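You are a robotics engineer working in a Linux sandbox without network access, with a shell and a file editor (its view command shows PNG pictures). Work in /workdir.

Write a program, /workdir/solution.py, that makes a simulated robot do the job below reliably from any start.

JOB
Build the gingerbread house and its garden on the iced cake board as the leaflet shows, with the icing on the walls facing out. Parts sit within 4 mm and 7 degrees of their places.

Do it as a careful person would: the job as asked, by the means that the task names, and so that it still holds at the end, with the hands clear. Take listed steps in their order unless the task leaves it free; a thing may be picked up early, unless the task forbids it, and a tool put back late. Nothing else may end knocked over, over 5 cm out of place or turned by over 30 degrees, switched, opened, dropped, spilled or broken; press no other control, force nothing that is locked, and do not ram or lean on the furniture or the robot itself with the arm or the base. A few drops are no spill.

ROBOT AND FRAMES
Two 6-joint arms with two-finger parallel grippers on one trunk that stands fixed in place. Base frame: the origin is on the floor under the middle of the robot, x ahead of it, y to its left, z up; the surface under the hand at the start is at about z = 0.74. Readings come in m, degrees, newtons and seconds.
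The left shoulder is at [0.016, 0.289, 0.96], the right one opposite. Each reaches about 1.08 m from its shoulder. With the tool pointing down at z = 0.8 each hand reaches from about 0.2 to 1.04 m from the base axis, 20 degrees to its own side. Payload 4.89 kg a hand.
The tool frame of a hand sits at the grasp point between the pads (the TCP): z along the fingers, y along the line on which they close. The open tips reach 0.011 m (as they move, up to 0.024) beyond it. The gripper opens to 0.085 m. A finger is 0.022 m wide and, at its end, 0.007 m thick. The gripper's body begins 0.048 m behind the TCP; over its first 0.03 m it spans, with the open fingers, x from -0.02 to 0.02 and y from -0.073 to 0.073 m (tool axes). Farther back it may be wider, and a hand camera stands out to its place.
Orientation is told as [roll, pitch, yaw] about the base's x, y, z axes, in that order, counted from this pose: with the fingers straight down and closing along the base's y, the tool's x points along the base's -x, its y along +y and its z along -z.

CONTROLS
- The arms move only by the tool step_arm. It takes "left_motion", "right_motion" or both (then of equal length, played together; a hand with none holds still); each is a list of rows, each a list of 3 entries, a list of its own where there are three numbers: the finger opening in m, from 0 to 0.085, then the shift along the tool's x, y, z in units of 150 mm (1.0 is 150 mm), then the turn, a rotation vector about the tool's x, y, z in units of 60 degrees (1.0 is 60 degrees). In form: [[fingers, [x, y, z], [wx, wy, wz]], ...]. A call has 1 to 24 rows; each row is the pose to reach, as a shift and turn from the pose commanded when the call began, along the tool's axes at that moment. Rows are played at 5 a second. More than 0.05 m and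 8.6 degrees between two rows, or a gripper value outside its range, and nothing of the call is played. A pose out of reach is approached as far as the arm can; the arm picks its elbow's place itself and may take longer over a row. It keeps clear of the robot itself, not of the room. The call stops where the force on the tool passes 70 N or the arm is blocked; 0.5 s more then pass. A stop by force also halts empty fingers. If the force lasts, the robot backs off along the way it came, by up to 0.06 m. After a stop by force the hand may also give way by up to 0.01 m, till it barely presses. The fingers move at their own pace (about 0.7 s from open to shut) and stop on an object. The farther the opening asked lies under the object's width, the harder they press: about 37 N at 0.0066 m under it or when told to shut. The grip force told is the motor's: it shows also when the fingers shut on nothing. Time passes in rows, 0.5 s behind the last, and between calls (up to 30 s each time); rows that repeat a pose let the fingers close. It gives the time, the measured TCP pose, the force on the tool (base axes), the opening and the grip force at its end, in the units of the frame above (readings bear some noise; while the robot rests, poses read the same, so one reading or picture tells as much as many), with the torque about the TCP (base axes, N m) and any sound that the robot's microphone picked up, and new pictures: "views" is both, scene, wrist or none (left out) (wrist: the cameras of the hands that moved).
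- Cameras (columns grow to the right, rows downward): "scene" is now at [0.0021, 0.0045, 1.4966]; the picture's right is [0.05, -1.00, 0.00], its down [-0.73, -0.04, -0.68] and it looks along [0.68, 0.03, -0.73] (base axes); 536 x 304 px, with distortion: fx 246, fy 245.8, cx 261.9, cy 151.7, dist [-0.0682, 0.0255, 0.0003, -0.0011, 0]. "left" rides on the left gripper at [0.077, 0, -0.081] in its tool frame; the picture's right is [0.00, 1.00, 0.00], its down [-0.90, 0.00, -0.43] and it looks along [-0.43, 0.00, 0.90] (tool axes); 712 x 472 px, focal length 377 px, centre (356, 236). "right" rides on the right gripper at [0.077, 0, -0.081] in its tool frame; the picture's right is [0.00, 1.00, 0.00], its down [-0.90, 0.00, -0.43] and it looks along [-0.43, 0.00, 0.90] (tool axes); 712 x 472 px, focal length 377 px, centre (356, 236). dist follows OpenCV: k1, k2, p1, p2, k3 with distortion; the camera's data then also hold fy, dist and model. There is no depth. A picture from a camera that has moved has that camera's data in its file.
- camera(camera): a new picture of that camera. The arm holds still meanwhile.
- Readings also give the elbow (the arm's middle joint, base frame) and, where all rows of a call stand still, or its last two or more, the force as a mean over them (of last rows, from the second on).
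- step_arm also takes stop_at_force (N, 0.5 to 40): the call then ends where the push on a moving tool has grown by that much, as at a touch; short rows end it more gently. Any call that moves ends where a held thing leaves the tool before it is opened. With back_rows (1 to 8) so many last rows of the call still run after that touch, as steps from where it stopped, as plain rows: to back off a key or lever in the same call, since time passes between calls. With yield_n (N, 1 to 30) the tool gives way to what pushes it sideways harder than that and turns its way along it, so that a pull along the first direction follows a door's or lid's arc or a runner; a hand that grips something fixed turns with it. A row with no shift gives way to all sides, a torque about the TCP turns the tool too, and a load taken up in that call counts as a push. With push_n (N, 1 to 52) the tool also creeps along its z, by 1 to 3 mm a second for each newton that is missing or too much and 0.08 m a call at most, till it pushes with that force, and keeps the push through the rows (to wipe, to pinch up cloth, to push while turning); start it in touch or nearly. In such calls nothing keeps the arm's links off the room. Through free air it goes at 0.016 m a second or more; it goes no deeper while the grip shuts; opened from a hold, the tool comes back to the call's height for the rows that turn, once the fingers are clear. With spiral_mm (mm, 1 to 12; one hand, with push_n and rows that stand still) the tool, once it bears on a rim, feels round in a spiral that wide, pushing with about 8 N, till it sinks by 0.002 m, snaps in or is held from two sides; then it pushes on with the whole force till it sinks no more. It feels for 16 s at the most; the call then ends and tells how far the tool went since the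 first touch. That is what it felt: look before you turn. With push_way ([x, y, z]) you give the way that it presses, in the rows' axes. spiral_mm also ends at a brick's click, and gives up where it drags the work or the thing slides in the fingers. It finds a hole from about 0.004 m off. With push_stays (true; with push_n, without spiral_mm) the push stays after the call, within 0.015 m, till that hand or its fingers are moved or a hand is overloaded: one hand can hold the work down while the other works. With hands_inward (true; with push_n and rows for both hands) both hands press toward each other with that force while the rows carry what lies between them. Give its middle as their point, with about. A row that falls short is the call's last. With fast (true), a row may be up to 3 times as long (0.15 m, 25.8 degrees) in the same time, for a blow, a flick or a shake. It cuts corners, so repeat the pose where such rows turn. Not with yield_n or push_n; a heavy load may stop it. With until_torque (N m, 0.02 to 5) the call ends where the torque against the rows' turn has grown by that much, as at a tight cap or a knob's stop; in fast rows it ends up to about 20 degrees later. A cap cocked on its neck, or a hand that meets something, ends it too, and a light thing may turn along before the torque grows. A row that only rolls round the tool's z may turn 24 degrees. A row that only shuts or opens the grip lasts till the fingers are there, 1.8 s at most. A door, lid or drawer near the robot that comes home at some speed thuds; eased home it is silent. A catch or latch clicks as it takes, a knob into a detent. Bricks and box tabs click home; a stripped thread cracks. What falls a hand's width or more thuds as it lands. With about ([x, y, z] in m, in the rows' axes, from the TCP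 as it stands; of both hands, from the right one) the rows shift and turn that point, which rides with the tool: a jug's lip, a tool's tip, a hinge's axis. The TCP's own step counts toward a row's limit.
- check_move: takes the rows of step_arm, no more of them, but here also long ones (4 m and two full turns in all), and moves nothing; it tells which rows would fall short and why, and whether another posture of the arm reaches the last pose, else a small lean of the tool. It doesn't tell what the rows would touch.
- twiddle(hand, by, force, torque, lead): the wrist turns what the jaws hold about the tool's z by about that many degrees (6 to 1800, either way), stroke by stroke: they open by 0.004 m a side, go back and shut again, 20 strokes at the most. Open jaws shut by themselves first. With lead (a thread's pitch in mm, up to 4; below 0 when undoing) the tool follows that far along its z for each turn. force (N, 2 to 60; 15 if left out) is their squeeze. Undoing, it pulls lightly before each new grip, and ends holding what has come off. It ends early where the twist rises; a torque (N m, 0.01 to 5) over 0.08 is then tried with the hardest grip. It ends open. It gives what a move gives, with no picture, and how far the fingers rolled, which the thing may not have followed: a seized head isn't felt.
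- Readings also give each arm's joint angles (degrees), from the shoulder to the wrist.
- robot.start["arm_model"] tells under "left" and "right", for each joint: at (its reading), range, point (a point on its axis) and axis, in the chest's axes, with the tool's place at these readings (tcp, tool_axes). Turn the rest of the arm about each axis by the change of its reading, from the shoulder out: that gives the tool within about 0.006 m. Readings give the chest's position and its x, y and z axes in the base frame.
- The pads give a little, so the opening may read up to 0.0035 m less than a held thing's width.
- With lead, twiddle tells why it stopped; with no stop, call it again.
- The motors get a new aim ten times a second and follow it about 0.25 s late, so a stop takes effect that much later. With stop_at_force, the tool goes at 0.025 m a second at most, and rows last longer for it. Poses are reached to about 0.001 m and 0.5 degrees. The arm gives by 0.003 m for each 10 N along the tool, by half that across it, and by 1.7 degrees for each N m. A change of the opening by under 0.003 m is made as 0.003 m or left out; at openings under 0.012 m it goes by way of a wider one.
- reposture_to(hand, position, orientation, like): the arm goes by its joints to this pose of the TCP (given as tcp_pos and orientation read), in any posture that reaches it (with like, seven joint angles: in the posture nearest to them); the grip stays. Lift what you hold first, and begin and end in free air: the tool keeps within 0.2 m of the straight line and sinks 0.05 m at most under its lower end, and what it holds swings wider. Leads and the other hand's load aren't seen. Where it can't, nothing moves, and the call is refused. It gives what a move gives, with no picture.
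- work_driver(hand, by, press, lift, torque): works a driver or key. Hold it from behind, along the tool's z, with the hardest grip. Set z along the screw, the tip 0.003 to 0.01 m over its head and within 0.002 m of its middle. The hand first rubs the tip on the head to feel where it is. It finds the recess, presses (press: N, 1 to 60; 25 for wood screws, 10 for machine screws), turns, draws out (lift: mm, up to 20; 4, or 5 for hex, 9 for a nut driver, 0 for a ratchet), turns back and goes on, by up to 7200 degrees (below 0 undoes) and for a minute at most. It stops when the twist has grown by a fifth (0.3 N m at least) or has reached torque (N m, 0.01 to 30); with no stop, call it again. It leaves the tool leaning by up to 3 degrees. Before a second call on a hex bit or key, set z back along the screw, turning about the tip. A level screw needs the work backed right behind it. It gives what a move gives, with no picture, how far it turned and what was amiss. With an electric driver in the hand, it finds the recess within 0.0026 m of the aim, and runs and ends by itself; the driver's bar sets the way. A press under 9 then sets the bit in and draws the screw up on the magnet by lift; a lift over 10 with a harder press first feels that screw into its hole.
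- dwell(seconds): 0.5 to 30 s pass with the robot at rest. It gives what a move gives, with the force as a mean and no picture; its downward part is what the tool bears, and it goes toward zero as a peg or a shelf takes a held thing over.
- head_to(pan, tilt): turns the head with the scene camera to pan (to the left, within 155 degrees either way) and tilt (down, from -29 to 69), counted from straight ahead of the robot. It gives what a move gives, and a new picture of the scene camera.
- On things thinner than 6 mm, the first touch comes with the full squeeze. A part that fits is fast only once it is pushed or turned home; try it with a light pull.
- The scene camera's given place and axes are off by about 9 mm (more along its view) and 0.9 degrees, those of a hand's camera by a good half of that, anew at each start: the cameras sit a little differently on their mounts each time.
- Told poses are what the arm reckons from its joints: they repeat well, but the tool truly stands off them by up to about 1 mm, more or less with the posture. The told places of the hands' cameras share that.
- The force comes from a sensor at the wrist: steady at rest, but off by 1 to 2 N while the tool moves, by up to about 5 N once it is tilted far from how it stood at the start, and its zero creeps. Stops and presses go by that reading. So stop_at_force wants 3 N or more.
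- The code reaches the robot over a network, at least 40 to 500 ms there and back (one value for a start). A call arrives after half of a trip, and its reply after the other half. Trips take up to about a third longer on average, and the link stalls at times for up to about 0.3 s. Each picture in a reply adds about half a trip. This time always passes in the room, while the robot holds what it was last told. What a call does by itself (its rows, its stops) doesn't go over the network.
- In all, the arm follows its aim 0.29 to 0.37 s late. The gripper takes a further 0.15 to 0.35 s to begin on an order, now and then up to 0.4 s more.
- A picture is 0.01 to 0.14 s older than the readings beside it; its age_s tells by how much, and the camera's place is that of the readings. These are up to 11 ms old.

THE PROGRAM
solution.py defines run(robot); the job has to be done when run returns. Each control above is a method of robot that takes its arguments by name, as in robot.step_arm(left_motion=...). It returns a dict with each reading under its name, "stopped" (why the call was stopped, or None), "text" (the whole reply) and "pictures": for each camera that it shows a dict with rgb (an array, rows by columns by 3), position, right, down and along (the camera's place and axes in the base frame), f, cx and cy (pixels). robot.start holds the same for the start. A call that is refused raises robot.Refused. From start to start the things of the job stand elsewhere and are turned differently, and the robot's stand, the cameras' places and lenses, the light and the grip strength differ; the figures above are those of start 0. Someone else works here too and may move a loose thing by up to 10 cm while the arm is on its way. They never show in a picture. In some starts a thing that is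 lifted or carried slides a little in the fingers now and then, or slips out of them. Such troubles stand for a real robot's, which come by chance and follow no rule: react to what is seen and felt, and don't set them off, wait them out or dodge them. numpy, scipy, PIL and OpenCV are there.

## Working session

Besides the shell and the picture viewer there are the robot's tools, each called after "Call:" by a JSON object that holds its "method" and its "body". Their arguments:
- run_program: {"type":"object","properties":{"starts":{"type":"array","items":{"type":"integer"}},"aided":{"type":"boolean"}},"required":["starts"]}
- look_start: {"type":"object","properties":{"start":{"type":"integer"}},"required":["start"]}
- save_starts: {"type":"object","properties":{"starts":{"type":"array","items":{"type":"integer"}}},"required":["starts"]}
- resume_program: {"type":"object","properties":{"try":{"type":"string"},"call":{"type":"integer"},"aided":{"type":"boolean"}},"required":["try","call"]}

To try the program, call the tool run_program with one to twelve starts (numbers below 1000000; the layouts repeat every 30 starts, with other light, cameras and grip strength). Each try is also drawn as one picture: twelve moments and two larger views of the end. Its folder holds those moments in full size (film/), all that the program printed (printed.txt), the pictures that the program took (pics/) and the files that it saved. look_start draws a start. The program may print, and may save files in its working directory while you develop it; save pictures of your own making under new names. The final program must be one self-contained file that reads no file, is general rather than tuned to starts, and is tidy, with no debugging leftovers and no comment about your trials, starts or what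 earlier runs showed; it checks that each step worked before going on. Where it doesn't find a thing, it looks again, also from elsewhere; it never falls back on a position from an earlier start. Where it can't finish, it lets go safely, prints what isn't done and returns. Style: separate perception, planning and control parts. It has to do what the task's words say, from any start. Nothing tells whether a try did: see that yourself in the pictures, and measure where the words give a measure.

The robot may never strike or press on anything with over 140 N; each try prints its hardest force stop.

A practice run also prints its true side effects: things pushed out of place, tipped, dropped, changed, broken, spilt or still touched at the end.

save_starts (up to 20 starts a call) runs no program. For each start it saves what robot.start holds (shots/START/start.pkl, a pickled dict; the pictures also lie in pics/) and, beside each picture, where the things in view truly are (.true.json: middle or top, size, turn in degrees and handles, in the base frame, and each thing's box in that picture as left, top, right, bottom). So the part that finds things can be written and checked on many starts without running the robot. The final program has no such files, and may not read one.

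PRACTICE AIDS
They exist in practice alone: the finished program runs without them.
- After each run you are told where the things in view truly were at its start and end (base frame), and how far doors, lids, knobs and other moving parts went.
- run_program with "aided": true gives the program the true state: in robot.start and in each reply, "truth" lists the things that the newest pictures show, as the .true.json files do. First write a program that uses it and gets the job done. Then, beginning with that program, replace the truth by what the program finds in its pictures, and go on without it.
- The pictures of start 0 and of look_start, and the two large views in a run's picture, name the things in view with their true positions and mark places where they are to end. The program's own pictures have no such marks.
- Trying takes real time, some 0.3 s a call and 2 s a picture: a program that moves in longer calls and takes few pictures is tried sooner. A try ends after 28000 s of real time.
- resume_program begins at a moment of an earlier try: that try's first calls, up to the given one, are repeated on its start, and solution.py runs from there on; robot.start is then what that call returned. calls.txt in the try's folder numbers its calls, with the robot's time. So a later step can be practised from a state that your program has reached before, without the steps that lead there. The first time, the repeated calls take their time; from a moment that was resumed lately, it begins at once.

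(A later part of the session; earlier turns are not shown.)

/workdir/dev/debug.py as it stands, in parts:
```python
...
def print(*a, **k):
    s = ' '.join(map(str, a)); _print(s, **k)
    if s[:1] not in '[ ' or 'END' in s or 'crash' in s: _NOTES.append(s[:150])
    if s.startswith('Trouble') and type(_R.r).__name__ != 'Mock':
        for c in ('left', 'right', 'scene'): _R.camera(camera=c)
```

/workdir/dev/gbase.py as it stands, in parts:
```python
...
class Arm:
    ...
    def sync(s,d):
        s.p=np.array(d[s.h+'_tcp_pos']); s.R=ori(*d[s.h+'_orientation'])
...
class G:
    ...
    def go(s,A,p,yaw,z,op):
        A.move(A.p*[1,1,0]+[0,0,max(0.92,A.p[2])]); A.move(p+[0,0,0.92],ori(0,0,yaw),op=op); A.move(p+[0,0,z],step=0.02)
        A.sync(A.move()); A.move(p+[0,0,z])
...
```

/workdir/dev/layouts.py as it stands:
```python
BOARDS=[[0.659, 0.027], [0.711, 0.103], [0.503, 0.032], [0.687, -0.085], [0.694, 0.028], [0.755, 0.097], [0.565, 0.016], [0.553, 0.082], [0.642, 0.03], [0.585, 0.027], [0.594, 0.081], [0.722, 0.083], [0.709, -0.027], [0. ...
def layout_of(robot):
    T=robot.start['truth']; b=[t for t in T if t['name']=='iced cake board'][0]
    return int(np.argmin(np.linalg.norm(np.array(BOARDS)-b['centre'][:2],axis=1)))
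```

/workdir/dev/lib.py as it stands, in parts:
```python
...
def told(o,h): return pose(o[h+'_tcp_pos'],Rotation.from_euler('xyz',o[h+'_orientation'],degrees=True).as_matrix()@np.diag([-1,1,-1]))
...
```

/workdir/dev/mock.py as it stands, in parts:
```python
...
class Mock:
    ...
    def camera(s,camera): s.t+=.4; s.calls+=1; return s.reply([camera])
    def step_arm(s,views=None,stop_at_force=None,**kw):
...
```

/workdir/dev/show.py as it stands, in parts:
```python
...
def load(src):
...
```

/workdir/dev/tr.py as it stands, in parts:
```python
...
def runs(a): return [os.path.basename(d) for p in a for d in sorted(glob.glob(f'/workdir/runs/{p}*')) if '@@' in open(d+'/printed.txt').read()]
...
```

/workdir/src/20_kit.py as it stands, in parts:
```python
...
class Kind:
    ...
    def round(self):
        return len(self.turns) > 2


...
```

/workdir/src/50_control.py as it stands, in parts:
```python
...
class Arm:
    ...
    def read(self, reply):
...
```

```bash
cd /workdir; cat > /tmp/a.py <<'E'
import glob,numpy as np
np.set_printoptions(precision=2,suppress=True,linewidth=200)
for d in sorted(glob.glob('runs/024*'))[:3]:
    t=open(d+'/printed.txt').read(); a=np.array(eval([l for l in t.splitlines() if l.startswith('@@')][0][2:]))
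    F=a[:,1]; print(F[:40]); print('ac',[round(np.corrcoef(F[:-k],F[k:])[0,1],2) for k in range(1,7)])
    print({w:(round(F[a[:,5].round(1)==w].mean(),2),round(F[a[:,5].round(1)==w].std(),2)) for w in np.unique(a[:,5].round(1)).tolist()})
for d in sorted(glob.glob('runs/020*'))[:5]:
    t=open(d+'/printed.txt').read(); D=eval([l for l in t.splitlines() if l.startswith('@@')][0][2:])
    for h in D:
        a=np.array([x[:5] for x in D[h]]); F=a[:,4]; print(d,h,F[:30],'ac',[round(float(np.corrcoef(F[:-k],F[k:])[0,1]),2) for k in range(1,3)])
        o=np.argsort(a[:,0]); print('   by pre',a[o[0],0],np.array([c.mean() for c in np.array_split(F[o],14)])); o=np.argsort(a[:,2]); print('   by off',np.array([c.mean() for c in np.array_split(F[o],14)]))
E
python /tmp/a.py
```

```text
[1.9 0.6 2.3 0.7 0.7 2.1 0.8 0.8 1.7 0.9 0.8 2.2 0.9 0.7 1.3 0.5 0.8 1.6 0.6 0.7 1.9 1.  0.7 2.  1.2 0.5 2.  1.5 1.3 1.6 0.6 0.8 1.7 0.5 0.9 2.  1.2 0.4 2.2 1. ]
ac [np.float64(-0.42), np.float64(-0.4), np.float64(0.81), np.float64(-0.41), np.float64(-0.41), np.float64(0.81)]
{29.5: (np.float64(0.46), np.float64(0.27)), 30.1: (np.float64(1.92), np.float64(0.3)), 30.4: (np.float64(0.95), np.float64(0.31)), 30.7: (np.float64(1.16), np.float64(0.73)), 31.3: (np.float64(1.02), np.float64(0.25))}
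[1.3 1.  2.  0.7 0.6 1.9 1.  0.9 2.5 1.1 0.8 1.8 0.6 0.1 1.8 0.9 0.6 2.4 1.3 0.7 2.  0.9 0.8 1.9 0.9 0.2 1.3 0.9 0.4 1.9 0.5 0.7 1.7 1.1 0.3 2.1 0.8 0.  2.3 1. ]
ac [np.float64(-0.42), np.float64(-0.39), np.float64(0.83), np.float64(-0.43), np.float64(-0.39), np.float64(0.82)]
{29.5: (np.float64(0.48), np.float64(0.15)), 29.9: (np.float64(1.98), np.float64(0.29)), 30.2: (np.float64(0.95), np.float64(0.27)), 31.0: (np.float64(1.18), np.float64(0.77)), 31.3: (np.float64(0.87), np.float64(0.36)), 31.7: (np.float64(0.88), np.float64(0.32))}
[2.1 1.4 3.3 1.9 0.9 2.3 0.8 2.8 1.2 0.1 2.3 1.4 2.4 1.4 0.4 3.1 1.2 2.7 1.7 0.4 2.4 1.3 2.3 0.9 0.6 2.6 1.5 0.7 2.4 1.6 2.9 1.  0.7 2.6 1.4 0.6 2.2 1.2 0.9 2.5]
ac [np.float64(-0.33), np.float64(-0.31), np.float64(0.8), np.float64(-0.34), np.float64(-0.26), np.float64(0.72)]
{29.5: (np.float64(0.61), np.float64(0.28)), 30.0: (np.float64(2.31), np.float64(0.3)), 30.5: (np.float64(1.01), np.float64(0.4)), 30.7: (np.float64(1.42), np.float64(0.91)), 31.2: (np.float64(1.18), np.float64(0.32)), 31.7: (np.float64(1.5), np.float64(0.1))}
runs/020_start0 right [2.4 0.9 0.4 2.8 0.6 0.1 0.  0.  0.1 0.1 2.4 0.3 0.  0.  0.1 0.  2.8 0.7 0.1 0.  0.  0.1 0.2 2.7 0.3 0.2 0.2 0.  0.1 0. ] ac [0.02, -0.16]
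   by pre 34.61 [0.71 0.53 0.45 0.89 0.1  0.11 0.46 0.93 0.34 0.49 0.16 0.97 0.44 0.5 ]
   by off [0.79 0.89 0.1  0.82 0.34 0.41 0.47 0.79 0.41 0.38 0.15 1.   0.34 0.13]
runs/020_start0 left [2.2 1.1 2.6 1.  2.4 1.4 2.2 0.8 2.6 1.2 2.1 0.9 2.5 1.3 2.6 1.5 2.4 1.5 2.8 0.8 1.9 1.2 2.  0.9 2.3 1.  2.2 1.2 2.7 1.2] ac [-0.86, 0.87]
   by pre 35.61 [1.65 1.4  1.71 1.75 1.88 2.11 2.1  1.56 1.67 1.81 1.71 1.95 1.66 1.51]
   by off [1.79 1.71 1.74 1.84 1.64 1.74 2.12 2.15 1.04 1.9  2.01 1.43 1.47 1.94]
runs/020_start1 right [0.2 2.  1.  0.5 2.2 0.6 0.1 0.1 0.  0.1 0.  0.  0.  0.  0.1 0.  0.  0.2 0.1 0.1 2.4 0.7 0.2 0.1 0.  0.  0.1 0.  0.  0.1] ac [0.16, 0.02]
   by pre 28.11 [0.41 0.55 0.38 0.1  0.44 0.38 0.09 0.41 0.19 0.42 0.24 0.19 0.36 0.11]
   by off [0.25 0.35 0.35 0.23 0.33 0.6  0.12 0.11 0.45 0.38 0.4  0.08 0.13 0.51]
runs/020_start1 left [2.  0.7 2.2 1.3 1.6 1.1 2.2 2.4 1.1 2.  1.1 1.7 1.1 2.8 3.1 1.2 2.3 1.4 2.5 3.1 1.9 2.6 1.2 1.8 0.9 2.2 1.  2.  0.8 2.2] ac [-0.45, 0.32]
   by pre 29.12 [2.21 1.65 2.   1.86 1.54 1.81 2.19 1.79 1.5  1.54 1.79 1.33 2.4  1.73]
   by off [2.1  1.97 1.61 1.57 1.54 1.94 1.74 2.12 1.59 1.86 1.69 1.65 2.14 1.77]
runs/020_start100 right [0.5 0.1 2.  0.4 0.4 0.3 0.  0.  0.  2.2 0.6 0.6 0.5 0.  0.1 0.  0.1 0.1 0.1 0.1 0.  2.8 0.2 0.1 0.  0.1 0.  0.1 0.  0. ] ac [-0.02, -0.13]
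   by pre 28.1 [0.45 0.9  0.16 0.35 0.94 0.35 0.5  0.12 0.17 0.6  0.17 0.44 0.17 0.51]
   by off [0.25 0.46 0.7  1.02 0.16 0.7  0.21 0.6  0.07 0.2  0.49 0.19 0.47 0.33]
runs/020_start100 left [1.9 2.4 1.4 2.5 0.8 2.4 0.7 2.4 1.6 2.3 1.  2.4 1.5 2.1 0.  0.4 0.3 0.  0.3 0.2 0.2 0.1 0.  0.6 0.1 1.4 0.7 0.3 0.5 0. ] ac [0.56, 0.7]
   by pre 29.11 [0.21 0.48 0.14 0.49 0.45 0.49 0.47 0.33 0.69 0.46 0.41 1.04 0.2  0.1 ]
   by off [0.2  0.19 0.76 0.44 0.31 0.47 0.59 0.06 0.52 0.2  0.34 0.55 1.04 0.41]
runs/020_start101 right [2.  0.6 0.3 2.4 0.6 0.2 0.1 0.  0.1 0.1 0.  2.  0.9 0.6 0.  0.  0.1 0.  0.1 0.  0.  0.  0.  2.4 0.6 0.1 0.  0.  0.  0.2] ac [0.11, -0.02]
   by pre 25.11 [0.18 0.35 0.4  0.24 0.06 0.05 0.38 0.38 0.7  0.16 0.4  0.1  0.39 0.36]
   by off [0.12 0.11 0.08 0.96 0.09 0.06 0.41 0.66 0.46 0.34 0.34 0.05 0.17 0.23]
runs/020_start101 left [2.6 1.  2.3 0.5 2.2 1.3 1.9 3.1 1.6 2.1 1.1 1.9 2.7 1.3 2.4 1.4 2.  3.  1.4 2.5 0.7 2.2 0.7 2.2 1.2 1.6 2.9 1.4 1.5 1.2] ac [-0.52, 0.3]
   by pre 26.11 [1.69 1.65 1.76 1.41 1.81 2.12 1.51 1.91 2.06 1.88 1.73 1.46 1.96 1.8 ]
   by off [1.83 2.   1.52 2.23 2.1  1.51 1.6  1.79 1.69 1.55 1.6  1.71 1.67 1.94]
runs/020_start102 right [1.8 0.7 0.3 3.7 1.  0.5 0.  0.  0.  0.  3.  0.6 0.5 0.  0.1 0.  3.1 0.8 0.2 0.  0.  0.  0.1 3.3 1.  0.2 0.  0.2 0.  0. ] ac [0.05, -0.14]
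   by pre 34.62 [0.   1.23 1.1  1.25 1.5  0.75 1.6  0.25 0.5  0.1  0.05 0.5  0.25 0.3 ]
   by off [0.27 0.23 2.23 1.6  1.65 0.35 0.   0.35 0.15 0.6  0.5  0.9  0.25 0.1 ]
runs/020_start102 left [1.  2.7 1.4 2.7 1.2 2.7 1.5 3.3 1.6 3.  0.7 2.7 2.  2.6 1.4 2.8 1.1 2.6 1.2 2.3 0.9 2.5 1.8 2.4 1.5 2.7 1.4 3.  1.2 3.2] ac [-0.86, 0.86]
   by pre 35.6 [1.9  2.17 2.05 1.35 1.76 1.82 2.31 2.25 2.26 2.12 2.26 2.25 2.39 2.2 ]
   by off [2.44 2.51 1.85 2.16 2.14 2.22 1.86 2.34 2.   2.06 1.62 2.1  1.47 2.21]
```

```bash
cd /workdir; export OMP_NUM_THREADS=1 OPENBLAS_NUM_THREADS=1; cat > /tmp/a.py <<'E'
import sys; sys.argv=sys.argv[:1]; __name__='x'
exec(open('/workdir/dev/tr.py').read())
from collections import defaultdict,Counter
A=defaultdict(list)
for r in runs(['015','016','017','018']):
    log,SN,get=load(r); last={'left':85,'right':85}; rows=[]; prev=None
    for n,name,kw,o in log:
        if name!='step_arm': continue
        for h in last:
            if h+'_motion' in kw:
                ask=kw[h+'_motion'][0][0]*1000
                if ask<last[h]-1 and np.abs(kw[h+'_motion'][0][1]).max()<1e-6 and kw[h+'_motion'][1]<=3:
                    T=told(o,h); f=(np.array(o[h+'_force'])-prev[h+'_force'])@T[:3,:3]
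                    A[round(ask,2)].append((round(o[h+'_opening']*1000,1),o[h+'_gripper_force'],abs(f[1])))
                    if 19<ask<20.2:
                        if not rows: rows.append(f"yaw {o[h+'_orientation'][2]:.0f} lean {np.degrees(np.arccos(-T[2,2])):.0f}")
                        rows.append(f"{ask:.2f}>{o[h+'_opening']*1000:.1f}/{o[h+'_gripper_force']} y{f[1]:.1f} z{f[2]:.1f}"+str(o.get('heard') or ''))
                last[h]=ask
        prev=o
    print(r[4:],*rows[:4],len(rows)-1,sep=' | ')
for a in sorted(A):
    x=np.array(A[a]); q=np.round(x[:,0]/.2)*.2
    print(a,len(x),'fy',np.percentile(x[:,2],[50,90,100]),'; '.join(f'{w:.1f}: n{(q==w).sum()} F{np.percentile(x[q==w,1],[0,50,100]).round(1)}' for w in np.unique(q)))
E
python /tmp/a.py
```

```text
start100 | yaw 60 lean 2 | 19.85>20.8/0.2 y-0.1 z0.1 | 19.85>20.8/2.2 y0.1 z-0.0 | 2
start101 | yaw 60 lean 1 | 19.85>20.5/0.9 y-0.0 z0.1 | 19.85>20.5/2.4 y-0.3 z0.2 | 2
start102 | yaw -60 lean 1 | 19.85>20.4/0.6 y-0.5 z-0.1 | 19.85>20.4/2.8 y0.7 z0.3 | 2
start103 | yaw 60 lean 1 | 19.85>20.3/0.3 y-0.8 z-0.2 | 19.85>20.3/1.7 y-0.2 z-0.4 | 2
start104 | yaw 60 lean 2 | 19.85>20.4/1.5 y-0.2 z-0.2 | 1
start106 | yaw -59 lean 1 | 19.85>20.4/0.9 y-0.2 z0.1 | 19.85>20.4/0.3 y0.0 z-0.5 | 19.85>20.4/2.5 y0.1 z0.4 | 3
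start108 | yaw -60 lean 1 | 19.85>20.5/0.6 y0.0 z0.1 | 19.85>20.5/2.5 y-0.4 z-0.1 | 2
start110 | yaw 60 lean 2 | 19.85>20.4/0.1 y0.2 z0.1 | 19.85>20.4/2.3 y-0.1 z0.2 | 2
start112 | yaw 60 lean 3 | 19.85>20.4/2.4 y0.4 z0.4 | 1
start113 | yaw 60 lean 2 | 19.85>20.5/0.3 y-0.1 z0.0 | 19.85>20.5/2.3 y-0.4 z0.0 | 2
start114 | yaw 60 lean 1 | 19.85>20.5/0.8 y-0.2 z0.0 | 19.85>20.5/2.1 y0.1 z0.1 | 2
start115 | yaw -60 lean 2 | 19.85>20.3/1.5 y-0.0 z-0.1 | 1
start116 | yaw 61 lean 2 | 19.85>20.4/0.4 y-0.0 z-0.2 | 19.85>20.4/2.1 y0.0 z0.0 | 2
start117 | yaw 60 lean 2 | 19.85>19.6/0.1 y0.0 z-0.1crash | 1
start118 | yaw 60 lean 2 | 19.85>20.6/1.2 y0.0 z0.2 | 19.85>20.6/0.4 y-0.1 z-0.5 | 19.85>20.6/3.0 y0.3 z-0.3 | 3
start119 | yaw -60 lean 2 | 19.85>20.3/1.1 y-0.4 z0.2 | 19.85>20.3/0.4 y-0.0 z-0.2 | 19.85>20.3/1.7 y0.0 z-0.1 | 3
start120 | yaw 60 lean 2 | 19.85>20.3/0.9 y-0.2 z-0.1 | 19.85>20.3/1.9 y-0.4 z-0.1 | 2
start121 | yaw 30 lean 14 | 19.85>20.9/1.6 y-0.3 z0.2 | 1
start122 | yaw 60 lean 2 | 19.85>20.4/0.5 y-0.2 z-0.3 | 19.85>20.4/2.5 y0.1 z-0.1 | 2
start124 | yaw 60 lean 2 | 19.85>20.5/1.2 y-0.1 z-0.1 | 19.85>20.5/0.8 y0.1 z0.1 | 19.85>20.5/2.5 y-0.3 z-0.1 | 3
start125 | yaw 0 lean 15 | 19.85>20.8/0.8 y-0.2 z0.2 | 19.85>20.8/1.3 y-0.2 z-0.1 | 19.85>20.8/2.8 y-0.3 z0.1 | 3
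start126 | yaw 60 lean 2 | 19.85>20.5/0.5 y0.1 z0.2 | 19.85>20.5/2.0 y0.2 z0.2 | 2
start127 | yaw 60 lean 2 | 19.85>20.5/0.6 y-0.3 z-0.1 | 19.85>20.5/0.2 y0.0 z0.0 | 19.85>20.5/2.5 y-0.1 z0.1 | 3
start128 | yaw -45 lean 2 | 19.85>20.8/0.8 y-0.1 z-0.5 | 19.85>20.8/3.0 y0.0 z-0.0 | 2
start129 | yaw 45 lean 2 | 19.85>20.7/0.8 y0.2 z0.3 | 19.85>20.7/2.7 y-0.1 z-0.2 | 2
start130 | yaw 45 lean 2 | 19.85>20.7/1.8 y0.1 z-0.2 | 1
start131 | yaw 46 lean 2 | 19.85>20.8/0.8 y-0.1 z-0.1 | 19.85>20.8/1.5 y-0.4 z-0.2 | 2
start132 | yaw 45 lean 2 | 19.85>20.8/0.5 y0.1 z-0.3 | 19.85>20.8/2.8 y-0.2 z0.3 | 2
start133 | yaw 45 lean 2 | 19.85>20.7/0.9 y-0.4 z0.1 | 19.85>20.7/1.9 y-0.4 z0.0 | 2
start134 | yaw 45 lean 2 | 19.85>20.8/1.9 y-0.0 z-0.2 | 1
start135 | yaw 45 lean 2 | 19.85>20.7/1.0 y-0.3 z0.1 | 19.85>20.7/2.9 y0.3 z-0.2 | 2
start136 | yaw 45 lean 2 | 19.85>20.4/0.1 y0.1 z-0.2crash | 19.85>19.6/0.1 y-0.2 z0.0 | 2
start137 | yaw 45 lean 1 | 19.85>20.9/1.8 y-0.1 z0.3 | 1
start138 | yaw 45 lean 2 | 19.85>20.9/1.7 y-0.2 z-0.3 | 1
start139 | yaw 45 lean 1 | 19.85>20.8/3.5 y0.1 z0.2 | 1
6.35 435 fy [0.11 0.4  1.3 ] 6.6: n22 F[0.8 2.8 5.1]; 6.8: n342 F[0.1 2.7 5.5]; 7.0: n19 F[0.  0.1 1.9]; 7.2: n52 F[0.  0.1 1.1]
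14.85 43 fy [0.13 0.39 0.74] 15.8: n2 F[2.4 2.9 3.4]; 16.0: n41 F[1.4 2.7 4.4]
15.85 157 fy [0.14 0.41 0.72] 16.4: n83 F[1.  2.3 3.2]; 16.6: n26 F[0.6 1.3 2.6]; 16.8: n47 F[0.  1.  2.8]; 18.4: n1 F[2.3 2.3 2.3]
19.85 66 fy [0.15 0.4  0.77] 19.6: n2 F[0.1 0.1 0.1]; 20.4: n38 F[0.1 1.2 2.8]; 20.6: n10 F[0.4 1.5 3. ]; 20.8: n16 F[0.2 1.6 3.5]
20.85 138 fy [0.18 0.4  0.8 ] 21.2: n2 F[2.7 2.8 2.8]; 21.6: n128 F[0.4 2.1 3.5]; 21.8: n7 F[1.3 2.3 3.7]; 27.2: n1 F[1.8 1.8 1.8]
30.85 84 fy [0.1  0.37 0.8 ] 31.2: n34 F[1.  1.6 2.1]; 31.4: n4 F[0.9 1.3 1.5]; 31.6: n46 F[0.2 0.8 1.8]
58.85 76 fy [0.1 0.3 0.8] 59.8: n2 F[3.7 3.9 4.1]; 60.0: n69 F[0.4 2.8 4.8]; 60.2: n5 F[1.6 2.9 3.5]
```

```bash
cd /workdir; cat > dev/g9.py <<'E'

def run(robot):
    g=G(robot); n=layout_of(robot); rng=np.random.default_rng(n)
    def rows(w,m): return [[w/1000,[0,0,0],[0,0,0]]]+[[w/1000,[0,m[0]/150,0],[0,0,m[1]/60]]]*(1+any(m))
    def call(l,r,m=(0,0)): return robot.step_arm(left_motion=rows(l,(m[0]*.3,m[1])),right_motion=rows(r,m))
    def s(o): return ' '.join(f"{o[h+'_opening']*1000:.1f}/{o[h+'_gripper_force']}" for h in('left','right'))+' '+(o['stopped'] or '')[:40]+str(o.get('heard') or '')
    def home():
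        if n%2: p,y=g.get('gumdrop',1); g.go(g.R,p,-15,0.7995,0.032)
        else: p,y=g.get('wafer chimney'); g.go(g.R,p,-40,0.817,0.035)
        T=robot.camera(camera='left')['truth'] if D else g.T; T=T['things'] if isinstance(T,dict) else T
        t=sorted([t for t in T if t['name']=='roof panel'],key=lambda t:-t['centre'][1])[0]; a=np.radians(t['yaw'])
        g.go(g.L,np.array(t['centre'][:2]+[0.])+.0064*np.array([-np.sin(a),np.cos(a),0]),(t['yaw']+90)%180-90,0.782,0.036)
    la=21.05; ra=16.0 if n%2 else 19.75
    D=[]; ev=[]
    for k in range(400):
        if k%50==0:
            if k: o=call(la+11,ra+11); g.L.sync(o); g.R.sync(o)
            home(); last=np.zeros(2)
        now=rng.uniform(-1,1,2)*(.8,4); d=rng.uniform(7,10)
        o0=call(la+d,ra+d,(now-last).tolist()); last=now; o=call(la,ra); dt=o['time_s']-o0['time_s']
        D.append((o['left_opening']*1000,o['left_gripper_force'],o['right_opening']*1000,o['right_gripper_force'],dt,o0['left_opening']*1000,o0['right_opening']*1000,o0['time_s']))
        if o['stopped'] or o0['stopped'] or o.get('heard') or max(D[-1][1],D[-1][3])>5.5 or dt>2.5: ev.append((k,s(o),round(dt,1)))
    print('@@',D); print((' '*1900+'\n')*2); a=np.array(D)
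    print(np.percentile(a[:,:5],[0,10,50,70,90,100],axis=0).T.round(1).tolist(),[[round(float(np.mean(c)),2) for c in np.array_split(a[:,j],4)] for j in(0,2)]); print(len(ev),ev[:12])
E
cat dev/gbase.py dev/layouts.py dev/g9.py > solution.py; python -c "import solution"
```

```text
(no output)
```

Call:
{"method": "run_program", "body": {"starts": [2,3,5,100,101,102], "aided": true}}

```text
start 2: the program ran to its end; ended at 1474 s after 894 calls; force stops 0; side effects: house roof is still touched; house chimney is still touched; picture: runs/025_start2/film.png
truly, at the start (base frame, m): iced cake board middle [0.503, 0.032, 0.752], turned -89.0 degrees; side wall middle [0.481, 0.373, 0.781], turned -87.0 degrees; side wall middle [0.531, 0.376, 0.781], turned -87.0 degrees; door gable middle [0.591, 0.38, 0.799], turned -87.0 degrees; window gable middle [0.651, 0.383, 0.799], turned -87.0 degrees; roof panel middle [0.409, 0.369, 0.761], turned -87.0 degrees; roof panel middle [0.472, -0.349, 0.761], turned -87.0 degrees; chocolate ridge bar middle [0.586, 0.262, 0.763], turned -62.0 degrees; gumdrop middle [0.545, -0.33, 0.777], turned -90.0 degrees; gumdrop middle [0.545, -0.18, 0.777], turned -90.0 degrees; gumdrop middle [0.545, -0.28, 0.777], turned -90.0 degrees; wafer chimney middle [0.545, -0.23, 0.785], turned -90.0 degrees; swirl lollipop middle [0.546, -0.38, 0.794], turned -90.0 degrees; low tree half middle [0.61, -0.195, 0.78], turned -90.0 degrees; tall tree half middle [0.66, -0.195, 0.789], turned -90.0 degrees; low tree half middle [0.61, -0.28, 0.78], turned -90.0 degrees
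truly, at the end (base frame, m): iced cake board middle [0.503, 0.032, 0.752], turned -89.0 degrees; side wall middle [0.482, 0.373, 0.781], turned -87.0 degrees; side wall middle [0.531, 0.376, 0.781], turned -87.0 degrees; door gable middle [0.591, 0.38, 0.799], turned -87.0 degrees; window gable middle [0.651, 0.383, 0.799], turned -87.0 degrees; roof panel middle [0.411, 0.369, 0.761], turned -86.0 degrees; roof panel middle [0.472, -0.349, 0.761], turned -87.0 degrees; chocolate ridge bar middle [0.587, 0.262, 0.763], turned -62.0 degrees; gumdrop middle [0.545, -0.33, 0.777], turned -90.0 degrees; gumdrop middle [0.545, -0.18, 0.777], turned -90.0 degrees; gumdrop middle [0.545, -0.28, 0.777], turned -90.0 degrees; wafer chimney middle [0.545, -0.23, 0.786], turned -95.0 degrees; swirl lollipop middle [0.546, -0.38, 0.794], turned -90.0 degrees; low tree half middle [0.61, -0.195, 0.78], turned -90.0 degrees; tall tree half middle [0.66, -0.195, 0.789], turned -90.0 degrees; low tree half middle [0.61, -0.28, 0.78], turned -90.0 degrees
                                                                                                                                                                                                                                                                                                                                                                           
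                                                                                                                                                                                                                                                                                                                                                                                                                                                                                                                                                                                                                                                                                                                                                                                                                                                                                                                                                                                                                                                                                                                                                                                                                                                                                                                                                                                                                                                                                                                                                                                                                                                                                                                                                                                                                                                                                                                                                                            

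[[21.6, 21.6, 21.6, 21.6, 21.6, 22.0], [0.0, 0.7, 1.5, 2.1, 2.4, 2.9], [20.5, 20.5, 20.5, 20.5, 20.5, 20.9], [0.0, 0.4, 1.5, 2.5, 2.7, 3.5], [1.3, 1.5, 1.6, 1.6, 1.6, 2.0]] [[21.61, 21.6, 21.6, 21.6], [20.54, 20.5, 20.52, 20.5]]
0 []

start 3: the program ran to its end; ended at 1357 s after 894 calls; force stops 0; side effects: house roof is still touched; house gumdrop green is still touched; picture: runs/025_start3/film.png
truly, at the start (base frame, m): iced cake board middle [0.687, -0.085, 0.752], turned 90.0 degrees; side wall middle [0.623, 0.286, 0.781], turned -93.0 degrees; side wall middle [0.673, 0.284, 0.781], turned -93.0 degrees; door gable middle [0.733, 0.281, 0.799], turned -93.0 degrees; window gable middle [0.793, 0.278, 0.799], turned -93.0 degrees; roof panel middle [0.55, 0.29, 0.761], turned -93.0 degrees; roof panel middle [0.596, -0.435, 0.761], turned -176.0 degrees; chocolate ridge bar middle [0.567, 0.158, 0.763], turned -62.0 degrees; gumdrop middle [0.695, -0.43, 0.777], turned -90.0 degrees; gumdrop middle [0.695, -0.28, 0.777], turned -90.0 degrees; gumdrop middle [0.695, -0.38, 0.777], turned -90.0 degrees; wafer chimney middle [0.695, -0.33, 0.785], turned -90.0 degrees; swirl lollipop middle [0.696, -0.48, 0.794], turned -90.0 degrees; low tree half middle [0.76, -0.295, 0.78], turned -90.0 degrees; tall tree half middle [0.81, -0.295, 0.789], turned -90.0 degrees; low tree half middle [0.76, -0.38, 0.78], turned -90.0 degrees
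truly, at the end (base frame, m): iced cake board middle [0.687, -0.085, 0.752], turned 90.0 degrees; side wall middle [0.623, 0.286, 0.781], turned -93.0 degrees; side wall middle [0.673, 0.284, 0.781], turned -93.0 degrees; door gable middle [0.733, 0.281, 0.799], turned -93.0 degrees; window gable middle [0.793, 0.278, 0.799], turned -93.0 degrees; roof panel middle [0.55, 0.29, 0.761], turned -93.0 degrees; roof panel middle [0.596, -0.435, 0.761], turned -176.0 degrees; chocolate ridge bar middle [0.567, 0.158, 0.763], turned -62.0 degrees; gumdrop middle [0.695, -0.43, 0.777], turned -90.0 degrees; gumdrop middle [0.695, -0.28, 0.777], turned -90.0 degrees; gumdrop middle [0.695, -0.38, 0.777], turned -96.0 degrees; wafer chimney middle [0.695, -0.33, 0.785], turned -90.0 degrees; swirl lollipop middle [0.697, -0.48, 0.794], turned -90.0 degrees; low tree half middle [0.76, -0.295, 0.78], turned -90.0 degrees; tall tree half middle [0.81, -0.295, 0.789], turned -90.0 degrees; low tree half middle [0.76, -0.38, 0.78], turned -90.0 degrees
                                                                                                                                                                                                                                                                                                                                        
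                                                                                                                                                                                                                                                                                                                                                                                                                                                                                                                                                                                                                                                                                                                                                                                                                                                                                                                                                                                                                                                                                                                                                                                                                                                                                                                                                                                                                                                                                                                                                                                                                                                                                                                                                                                                                                                                                                                                                                            

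[[21.6, 21.6, 21.6, 21.6, 22.0, 22.0], [0.0, 0.6, 1.4, 2.1, 2.6, 3.2], [16.4, 16.4, 16.4, 16.8, 16.8, 16.8], [0.0, 0.5, 1.2, 2.1, 2.7, 3.3], [1.2, 1.4, 1.4, 1.5, 1.5, 5.9]] [[21.69, 21.68, 21.68, 21.7], [16.51, 16.54, 16.53, 16.54]]
1 [(92, '21.6/1.2 16.4/1.6 ', 5.9)]

start 5: the program ran to its end; ended at 1476 s after 894 calls; force stops 0; side effects: house roof is still touched; house gumdrop green is still touched; picture: runs/025_start5/film.png
truly, at the start (base frame, m): iced cake board middle [0.755, 0.097, 0.752], turned -99.0 degrees; side wall middle [0.672, 0.453, 0.781], turned -85.0 degrees; side wall middle [0.722, 0.457, 0.781], turned -85.0 degrees; door gable middle [0.782, 0.463, 0.799], turned -85.0 degrees; window gable middle [0.841, 0.468, 0.799], turned -85.0 degrees; roof panel middle [0.599, 0.447, 0.761], turned -85.0 degrees; roof panel middle [0.641, -0.199, 0.761], turned -69.0 degrees; chocolate ridge bar middle [0.799, 0.34, 0.763], turned -76.0 degrees; gumdrop middle [0.745, -0.13, 0.777], turned -90.0 degrees; gumdrop middle [0.745, -0.23, 0.777], turned -90.0 degrees; wafer chimney middle [0.745, -0.18, 0.785], turned -90.0 degrees; swirl lollipop middle [0.746, -0.33, 0.794], turned -90.0 degrees; low tree half middle [0.81, -0.145, 0.78], turned -90.0 degrees; tall tree half middle [0.86, -0.145, 0.789], turned -90.0 degrees; low tree half middle [0.81, -0.23, 0.78], turned -90.0 degrees; tall tree half middle [0.86, -0.23, 0.789], turned -90.0 degrees
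truly, at the end (base frame, m): iced cake board middle [0.755, 0.097, 0.752], turned -99.0 degrees; side wall middle [0.672, 0.453, 0.781], turned -85.0 degrees; side wall middle [0.722, 0.457, 0.781], turned -85.0 degrees; door gable middle [0.782, 0.463, 0.799], turned -85.0 degrees; window gable middle [0.841, 0.468, 0.799], turned -85.0 degrees; roof panel middle [0.6, 0.447, 0.761], turned -84.0 degrees; roof panel middle [0.641, -0.199, 0.761], turned -69.0 degrees; chocolate ridge bar middle [0.799, 0.34, 0.763], turned -76.0 degrees; gumdrop middle [0.745, -0.28, 0.777], turned -90.0 degrees; gumdrop middle [0.745, -0.13, 0.777], turned -90.0 degrees; gumdrop middle [0.745, -0.23, 0.777], turned -95.0 degrees; wafer chimney middle [0.745, -0.18, 0.785], turned -90.0 degrees; swirl lollipop middle [0.747, -0.33, 0.794], turned -90.0 degrees; low tree half middle [0.81, -0.145, 0.78], turned -90.0 degrees; tall tree half middle [0.86, -0.145, 0.789], turned -90.0 degrees; low tree half middle [0.81, -0.23, 0.78], turned -90.0 degrees
                                                                                                                                                                                                                                                                                                                                                                          
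                                                                                                                                                                                                                                                                                                                                                                                                                                                                                                                                                                                                                                                                                                                                                                                                                                                                                                                                                                                                                                                                                                                                                                                                                                                                                                                                                                                                                                                                                                                                                                                                                                                                                                                                                                                                                                                                                                                                                                            

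[[21.6, 21.6, 21.6, 21.6, 21.6, 22.1], [0.2, 0.8, 1.6, 2.1, 2.4, 2.9], [16.3, 16.3, 16.3, 16.8, 16.8, 16.8], [0.0, 0.5, 1.2, 2.0, 2.4, 3.2], [1.4, 1.5, 1.6, 1.6, 1.6, 2.0]] [[21.6, 21.61, 21.6, 21.6], [16.5, 16.48, 16.46, 16.49]]
0 []

start 100: the program ran to its end; ended at 1483 s after 894 calls; force stops 0; side effects: house roof is still touched; house chimney is still touched; picture: runs/025_start100/film.png
truly, at the start (base frame, m): iced cake board middle [0.594, 0.081, 0.752], turned -84.0 degrees; side wall middle [0.54, 0.425, 0.781], turned -90.0 degrees; side wall middle [0.59, 0.425, 0.781], turned -90.0 degrees; door gable middle [0.65, 0.425, 0.799], turned -90.0 degrees; window gable middle [0.71, 0.425, 0.799], turned -90.0 degrees; roof panel middle [0.455, 0.455, 0.761], turned 95.0 degrees; roof panel middle [0.49, -0.23, 0.761], turned -90.0 degrees; chocolate ridge bar middle [0.565, 0.3, 0.763], turned -90.0 degrees; gumdrop middle [0.595, -0.28, 0.777], turned -90.0 degrees; gumdrop middle [0.595, -0.13, 0.777], turned -90.0 degrees; gumdrop middle [0.595, -0.23, 0.777], turned -90.0 degrees; wafer chimney middle [0.595, -0.18, 0.785], turned -90.0 degrees; swirl lollipop middle [0.596, -0.33, 0.794], turned -90.0 degrees; low tree half middle [0.66, -0.145, 0.78], turned -90.0 degrees; tall tree half middle [0.71, -0.145, 0.789], turned -90.0 degrees; low tree half middle [0.66, -0.23, 0.78], turned -90.0 degrees
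truly, at the end (base frame, m): iced cake board middle [0.594, 0.081, 0.752], turned -84.0 degrees; side wall middle [0.54, 0.425, 0.781], turned -90.0 degrees; side wall middle [0.59, 0.425, 0.781], turned -90.0 degrees; door gable middle [0.65, 0.425, 0.799], turned -90.0 degrees; window gable middle [0.71, 0.425, 0.799], turned -90.0 degrees; roof panel middle [0.458, 0.455, 0.761], turned 95.0 degrees; roof panel middle [0.49, -0.23, 0.761], turned -90.0 degrees; chocolate ridge bar middle [0.565, 0.3, 0.763], turned -90.0 degrees; gumdrop middle [0.595, -0.13, 0.777], turned -90.0 degrees; gumdrop middle [0.595, -0.23, 0.777], turned -90.0 degrees; wafer chimney middle [0.595, -0.181, 0.786], turned -96.0 degrees; swirl lollipop middle [0.597, -0.33, 0.794], turned -90.0 degrees; low tree half middle [0.66, -0.145, 0.78], turned -90.0 degrees; tall tree half middle [0.71, -0.145, 0.789], turned -90.0 degrees; low tree half middle [0.66, -0.23, 0.78], turned -90.0 degrees; biscuit fence middle [0.66, -0.315, 0.768], turned -90.0 degrees
                                                                                                                                                                                                                                                                                                                                                                      
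                                                                                                                                                                                                                                                                                                                                                                                                                                                                                                                                                                                                                                                                                                                                                                                                                                                                                                                                                                                                                                                                                                                                                                                                                                                                                                                                                                                                                                                                                                                                                                                                                                                                                                                                                                                                                                                                                                                                                                            

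[[21.7, 21.7, 21.7, 21.7, 21.7, 22.0], [0.1, 0.7, 1.5, 2.1, 2.4, 3.2], [20.5, 20.5, 20.5, 20.5, 20.5, 20.8], [0.0, 0.4, 1.7, 2.5, 2.9, 3.4], [1.3, 1.6, 1.6, 1.6, 1.7, 2.0]] [[21.71, 21.71, 21.72, 21.71], [20.53, 20.52, 20.51, 20.51]]
0 []

start 101: the program ran to its end; ended at 1428 s after 894 calls; force stops 0; side effects: house roof is still touched; house gumdrop green is still touched; picture: runs/025_start101/film.png
truly, at the start (base frame, m): iced cake board middle [0.722, 0.083, 0.752], turned -170.0 degrees; side wall middle [0.69, 0.425, 0.781], turned -90.0 degrees; side wall middle [0.74, 0.425, 0.781], turned -90.0 degrees; door gable middle [0.8, 0.425, 0.799], turned -90.0 degrees; window gable middle [0.86, 0.425, 0.799], turned -90.0 degrees; roof panel middle [0.586, 0.484, 0.761], turned -177.0 degrees; roof panel middle [0.64, -0.23, 0.761], turned -90.0 degrees; chocolate ridge bar middle [0.677, 0.305, 0.763], turned -83.0 degrees; gumdrop middle [0.745, -0.28, 0.777], turned -90.0 degrees; gumdrop middle [0.745, -0.13, 0.777], turned -90.0 degrees; gumdrop middle [0.745, -0.23, 0.777], turned -90.0 degrees; wafer chimney middle [0.745, -0.18, 0.785], turned -90.0 degrees; swirl lollipop middle [0.746, -0.33, 0.794], turned -90.0 degrees; low tree half middle [0.81, -0.145, 0.78], turned -90.0 degrees; tall tree half middle [0.86, -0.145, 0.789], turned -90.0 degrees; low tree half middle [0.81, -0.23, 0.78], turned -90.0 degrees
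truly, at the end (base frame, m): iced cake board middle [0.722, 0.083, 0.752], turned -170.0 degrees; side wall middle [0.69, 0.425, 0.781], turned -90.0 degrees; side wall middle [0.74, 0.425, 0.781], turned -90.0 degrees; door gable middle [0.8, 0.425, 0.799], turned -90.0 degrees; window gable middle [0.86, 0.425, 0.799], turned -90.0 degrees; roof panel middle [0.586, 0.485, 0.761], turned -177.0 degrees; roof panel middle [0.64, -0.23, 0.761], turned -90.0 degrees; chocolate ridge bar middle [0.677, 0.305, 0.763], turned -83.0 degrees; gumdrop middle [0.745, -0.28, 0.777], turned -90.0 degrees; gumdrop middle [0.745, -0.13, 0.777], turned -90.0 degrees; gumdrop middle [0.745, -0.231, 0.777], turned -94.0 degrees; wafer chimney middle [0.745, -0.18, 0.785], turned -90.0 degrees; swirl lollipop middle [0.747, -0.33, 0.794], turned -90.0 degrees; low tree half middle [0.81, -0.145, 0.78], turned -90.0 degrees; tall tree half middle [0.86, -0.145, 0.789], turned -90.0 degrees; low tree half middle [0.81, -0.23, 0.78], turned -90.0 degrees
                                                                                                                                                                                                                                                                                                                                                                          
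                                                                                                                                                                                                                                                                                                                                                                                                                                                                                                                                                                                                                                                                                                                                                                                                                                                                                                                                                                                                                                                                                                                                                                                                                                                                                                                                                                                                                                                                                                                                                                                                                                                                                                                                                                                                                                                                                                                                                                            

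[[21.6, 21.6, 21.6, 21.6, 21.6, 21.9], [0.1, 0.7, 1.6, 2.1, 2.4, 3.0], [16.5, 16.5, 16.5, 16.7, 16.7, 16.7], [0.0, 0.5, 1.2, 1.9, 2.3, 2.9], [1.3, 1.5, 1.5, 1.6, 1.6, 2.0]] [[21.6, 21.6, 21.6, 21.6], [16.57, 16.57, 16.57, 16.57]]
0 []

start 102: the program ran to its end; ended at 1538 s after 894 calls; force stops 0; side effects: house chimney broken; house roof is still touched; picture: runs/025_start102/film.png
truly, at the start (base frame, m): iced cake board middle [0.709, -0.027, 0.752], turned -91.0 degrees; side wall middle [0.64, 0.325, 0.781], turned -90.0 degrees; side wall middle [0.69, 0.325, 0.781], turned -90.0 degrees; door gable middle [0.75, 0.325, 0.799], turned -90.0 degrees; window gable middle [0.81, 0.325, 0.799], turned -90.0 degrees; roof panel middle [0.567, 0.325, 0.761], turned -90.0 degrees; roof panel middle [0.59, -0.33, 0.761], turned -90.0 degrees; chocolate ridge bar middle [0.665, 0.2, 0.763], turned -90.0 degrees; gumdrop middle [0.695, -0.38, 0.777], turned -90.0 degrees; gumdrop middle [0.695, -0.23, 0.777], turned -90.0 degrees; gumdrop middle [0.695, -0.33, 0.777], turned -90.0 degrees; wafer chimney middle [0.695, -0.28, 0.785], turned -90.0 degrees; swirl lollipop middle [0.696, -0.43, 0.794], turned -90.0 degrees; low tree half middle [0.76, -0.245, 0.78], turned -90.0 degrees; tall tree half middle [0.81, -0.245, 0.789], turned -90.0 degrees; low tree half middle [0.76, -0.33, 0.78], turned -90.0 degrees
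truly, at the end (base frame, m): iced cake board middle [0.709, -0.027, 0.752], turned -91.0 degrees; side wall middle [0.64, 0.325, 0.781], turned -90.0 degrees; side wall middle [0.69, 0.325, 0.781], turned -90.0 degrees; door gable middle [0.75, 0.325, 0.799], turned -90.0 degrees; window gable middle [0.81, 0.325, 0.799], turned -90.0 degrees; roof panel middle [0.574, 0.325, 0.761], turned -90.0 degrees; roof panel middle [0.59, -0.33, 0.761], turned -90.0 degrees; chocolate ridge bar middle [0.665, 0.2, 0.763], turned -90.0 degrees; gumdrop middle [0.695, -0.38, 0.777], turned -90.0 degrees; gumdrop middle [0.695, -0.23, 0.777], turned -90.0 degrees; gumdrop middle [0.695, -0.33, 0.777], turned -90.0 degrees; wafer chimney middle [-8.205, 12.197, -59.977], turned -98.0 degrees; swirl lollipop middle [0.696, -0.43, 0.794], turned -90.0 degrees; low tree half middle [0.76, -0.245, 0.78], turned -90.0 degrees; tall tree half middle [0.81, -0.245, 0.789], turned -90.0 degrees; low tree half middle [0.76, -0.33, 0.78], turned -90.0 degrees
                                                                                                                                                                                                                                                                                                                                    
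                                                                                                                                                                                                                                                                                                                                                                                                                                                                                                                                                                                                                                                                                                                                                                                                                                                                                                                                                                                                                                                                                                                                                                                                                                                                                                                                                                                                                                                                                                                                                                                                                                                                                                                                                                                                                                                                                                                                                                            

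[[21.6, 21.6, 21.6, 21.6, 22.0, 22.0], [0.0, 0.6, 1.4, 2.1, 2.6, 3.2], [19.2, 19.2, 20.0, 20.0, 20.4, 20.8], [0.0, 0.0, 0.1, 0.1, 0.4, 3.8], [1.4, 1.6, 1.7, 1.7, 1.7, 2.5]] [[21.69, 21.7, 21.69, 21.68], [20.18, 19.6, 19.55, 19.88]]
1 [(42, '21.6/0.2 20.0/0.0 crash', 2.5)]
```

```bash
cd /workdir; cat > /tmp/a.py <<'E'
import glob,numpy as np
np.set_printoptions(precision=2,suppress=True,linewidth=200)
t=open('runs/025_start102/printed.txt').read(); a=np.array(eval([l for l in t.splitlines() if l.startswith('@@')][0][2:]))
rng=np.random.default_rng(12)
R=[]
for k in range(45):
    now=rng.uniform(-1,1,2)*(.8,4); d=rng.uniform(7,10); R.append([k,*now,d,*a[k,2:5],a[k,6]])
R=np.array(R); print(R[36:]); print(R[np.argsort(-R[:,1])[:6]]); print(R[np.argsort(-R[:,6])[:5]])
t=open('runs/020_start102/printed.txt').read(); D=eval([l for l in t.splitlines() if l.startswith('@@')][0][2:])
for x in sorted(D['right'],key=lambda x:x[2])[::-1][:9]: print(x[:7],round(x[7],1))
print([round(x[7],1) for x in D['right']])
E
python /tmp/a.py; grep -B3 -A3 crash runs/017_start117/printed.txt | grep -v '^@@' | head -8| cut -c1-200;  grep -B3 -A3 crash runs/018_start136/printed.txt | grep -v '^@@' | head -8| cut -c1-200
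```

```text
[[36.    0.4   3.23  7.17 20.4   1.4   1.7  27.2 ]
 [37.    0.35  2.22  9.04 20.4   3.1   1.7  29.2 ]
 [38.   -0.   -0.12  9.08 20.4   0.8   1.7  29.2 ]
 [39.   -0.41  2.02  7.58 20.4   3.8   1.7  27.2 ]
 [40.   -0.74  3.47  7.27 20.4   1.1   1.7  27.2 ]
 [41.   -0.49 -3.55  7.03 20.8   3.2   1.6  26.4 ]
 [42.   -0.6   3.37  9.09 20.    0.    2.5  29.2 ]
 [43.   -0.15 -3.95  9.49 20.    0.1   1.8  28.8 ]
 [44.   -0.02  2.83  8.51 20.    0.    1.7  28.  ]]
[[ 7.    0.71  3.38  9.64 20.8   3.6   1.7  29.2 ]
 [18.    0.71 -0.19  9.4  20.4   0.8   1.7  29.2 ]
 [20.    0.64  0.    8.35 20.4   0.8   2.   28.  ]
 [25.    0.63  1.56  7.2  20.4   2.8   1.6  27.2 ]
 [24.    0.61  3.7   7.72 20.4   1.3   1.6  27.2 ]
 [ 9.    0.59 -0.74  7.66 20.4   2.8   1.7  27.6 ]]
[[42.   -0.6   3.37  9.09 20.    0.    2.5  29.2 ]
 [10.    0.47  1.29  9.34 20.4   0.6   2.1  29.2 ]
 [ 8.   -0.7   3.49  8.95 20.8   1.2   2.1  29.2 ]
 [31.    0.03 -3.03  7.33 20.4   3.    2.   27.2 ]
 [20.    0.64  0.    8.35 20.4   0.8   2.   28.  ]]
(35.3, 35.2, 1.02, 20.4, 0.2, 0, [-0.2, -0.3, 0.7]) 1.7
(34.78, 35.2, 0.98, 20.4, 0.0, 0, [0.2, 0.1, 0.0]) 1.6
(34.62, 34.4, 0.98, 20.4, 0.0, 0, [-0.1, -0.9, 0.3]) 1.8
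(35.14, 35.2, 0.98, 20.4, 0.5, 0, [-0.7, -0.4, 0.2]) 1.7
(34.8, 34.8, 0.98, 20.4, 1.8, 0, [-0.7, -0.5, 0.8]) 1.4
(34.65, 34.4, 0.96, 20.4, 0.0, 0, [-0.6, -0.5, 0.3]) 1.7
(34.63, 34.4, 0.95, 20.4, 0.0, 0, [0.0, 0.0, 0.0]) 2.3
(34.97, 35.2, 0.94, 20.4, 1.0, 0, [-0.6, -0.3, -0.1]) 1.9
(35.2, 35.2, 0.89, 20.4, 0.2, 0, [-0.3, -0.2, 0.2]) 1.6
[1.4, 1.8, 1.7, 1.4, 1.9, 1.7, 1.7, 1.6, 1.6, 1.8, 1.6, 2.1, 1.6, 1.6, 1.7, 1.7, 1.7, 1.9, 1.7, 1.7, 1.8, 2.0, 1.6, 1.6, 1.7, 1.7, 2.0, 1.6, 1.7, 1.6, 2.3]
[155 392s c33]    rel [-1.3 -1.1 -0.  -0.   0.2  0.1] slid [2.2 0.2] agr 0.58 0.83 cov 0.98 board 0.94 0.94 off 0.3 0.7
[155 392s c34] PLAN 7 chimney right lean 0 at [ 0. -0. 44.] rolls 50 64 cost 4.0
[161 407s c35]    pick agr 0.7 cov 0.92 err [ 0.2 -0.3  0.2 -0.   0.  -0.2]
[162 410s c35]    !  crash [0.2, -1.7, -1.0] [-0.1, 0.1, 0.6]
Trouble: the fingers got no hold of the chimney.
[174 435s c35] search 4 low tr:0.87 low tr:0.86 fence:0.73 tall t:0.88 tall t:0.88 fence:0.74 yellow:0.72 green :0.85 red gu:0.79 lollip:0.87
Trouble: no hand can take a chimney to its place.
--
[183 372s c40]    rel [ 0.4 -1.2 -0.2 -0.2 -0.1 -0.2] slid [1.4 0.5] agr 0.67 0.88 cov 0.96 board 0.90 0.90 off 0.6 0.3
[183 372s c41] PLAN 7 chimney right lean 0 at [ 0. -0. 44.] rolls 43 39 cost 3.9
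[190 385s c41]    pick agr 0.7 cov 0.9 err [ 0.4  0.  -0.4  0.2 -0.1 -0.2]
[191 387s c41]    !  crash [-3.2, 1.7, 0.8] [-0.1, 0.2, -0.9]
Trouble: the fingers got no hold of the chimney.
[206 412s c43] search 4 low tr:0.77 low tr:0.77 fence:0.51 tall t:0.80 tall t:0.78 fence:0.55 yellow:0.67 green :0.81 red gu:0.76 lollip:0.90
[213 430s c44] search 4 low tr:0.74 tall t:0.78 yellow:0.71
--
```

```bash
cd /workdir; cat > /tmp/a.py <<'E'
import glob,numpy as np
from collections import Counter
for d in sorted(glob.glob('runs/02[45]*')):
    t=open(d+'/printed.txt').read(); a=np.array(eval([l for l in t.splitlines() if l.startswith('@@')][0][2:]))
    print(d,sorted(Counter(a[:,4].round(1).tolist()).items()))
    if '025_start102' in d: print(a[a[:,4]>2.15].round(1))
for d in sorted(glob.glob('runs/020*')):
    t=open(d+'/printed.txt').read(); D=eval([l for l in t.splitlines() if l.startswith('@@')][0][2:])
    T=np.diff([float(l.split()[1]) for l in open(d+'/calls.txt')][9:190]).reshape(-1,6)
    print(d,T.mean(0).round(2),'close-move',(T.mean(0)[[2,5]]-T.mean(0)[[1,4]]).round(2))
E
python /tmp/a.py
```

```text
runs/024_start100 [(1.4, 9), (1.5, 23), (1.6, 363), (1.7, 23), (1.8, 24), (2.0, 8)]
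runs/024_start2 [(1.4, 9), (1.5, 40), (1.6, 357), (1.7, 9), (1.8, 27), (1.9, 1), (2.0, 6), (2.1, 1)]
runs/024_start4 [(1.4, 8), (1.5, 1), (1.6, 364), (1.7, 37), (1.8, 22), (1.9, 10), (2.0, 7), (2.1, 1)]
runs/024_start5 [(1.4, 5), (1.5, 84), (1.6, 319), (1.7, 4), (1.8, 29), (1.9, 1), (2.0, 7), (2.2, 1)]
runs/025_start100 [(1.3, 2), (1.4, 19), (1.5, 16), (1.6, 309), (1.7, 28), (1.8, 20), (2.0, 6)]
runs/025_start101 [(1.3, 3), (1.4, 6), (1.5, 253), (1.6, 111), (1.7, 14), (1.8, 5), (1.9, 7), (2.0, 1)]
runs/025_start102 [(1.4, 13), (1.5, 4), (1.6, 166), (1.7, 186), (1.8, 14), (1.9, 6), (2.0, 4), (2.1, 6), (2.5, 1)]
[[ 21.6   0.2  20.    0.    2.5  30.4  29.2 167. ]]
runs/025_start2 [(1.3, 1), (1.4, 15), (1.5, 46), (1.6, 314), (1.7, 3), (1.8, 15), (1.9, 1), (2.0, 5)]
runs/025_start3 [(1.2, 3), (1.3, 9), (1.4, 191), (1.5, 171), (1.6, 10), (1.7, 8), (1.8, 3), (1.9, 4), (5.9, 1)]
runs/025_start5 [(1.4, 15), (1.5, 78), (1.6, 279), (1.7, 1), (1.8, 16), (2.0, 11)]
runs/020_start0 [1.72 1.3  1.72 1.72 1.31 1.74] close-move [0.42 0.43]
runs/020_start1 [1.69 1.36 1.69 1.71 1.34 1.69] close-move [0.34 0.34]
runs/020_start100 [1.55 1.2  1.55 1.55 1.2  1.58] close-move [0.35 0.38]
runs/020_start101 [1.45 1.14 1.48 1.52 1.13 1.46] close-move [0.33 0.32]
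runs/020_start102 [1.65 1.28 1.71 1.64 1.26 1.7 ] close-move [0.43 0.44]
runs/020_start103 [1.54 1.15 1.52 1.51 1.16 1.49] close-move [0.37 0.33]
runs/020_start104 [1.53 1.19 1.47 1.53 1.18 1.52] close-move [0.28 0.34]
runs/020_start105 [1.82 1.47 1.89 1.88 1.46 1.96] close-move [0.42 0.5 ]
runs/020_start2 [1.53 1.21 1.53 1.52 1.2  1.57] close-move [0.32 0.37]
runs/020_start3 [1.46 1.04 1.48 1.47 1.04 1.47] close-move [0.44 0.43]
runs/020_start4 [1.58 1.22 1.56 1.61 1.2  1.61] close-move [0.34 0.41]
runs/020_start5 [1.51 1.19 1.51 1.54 1.17 1.5 ] close-move [0.32 0.33]
```

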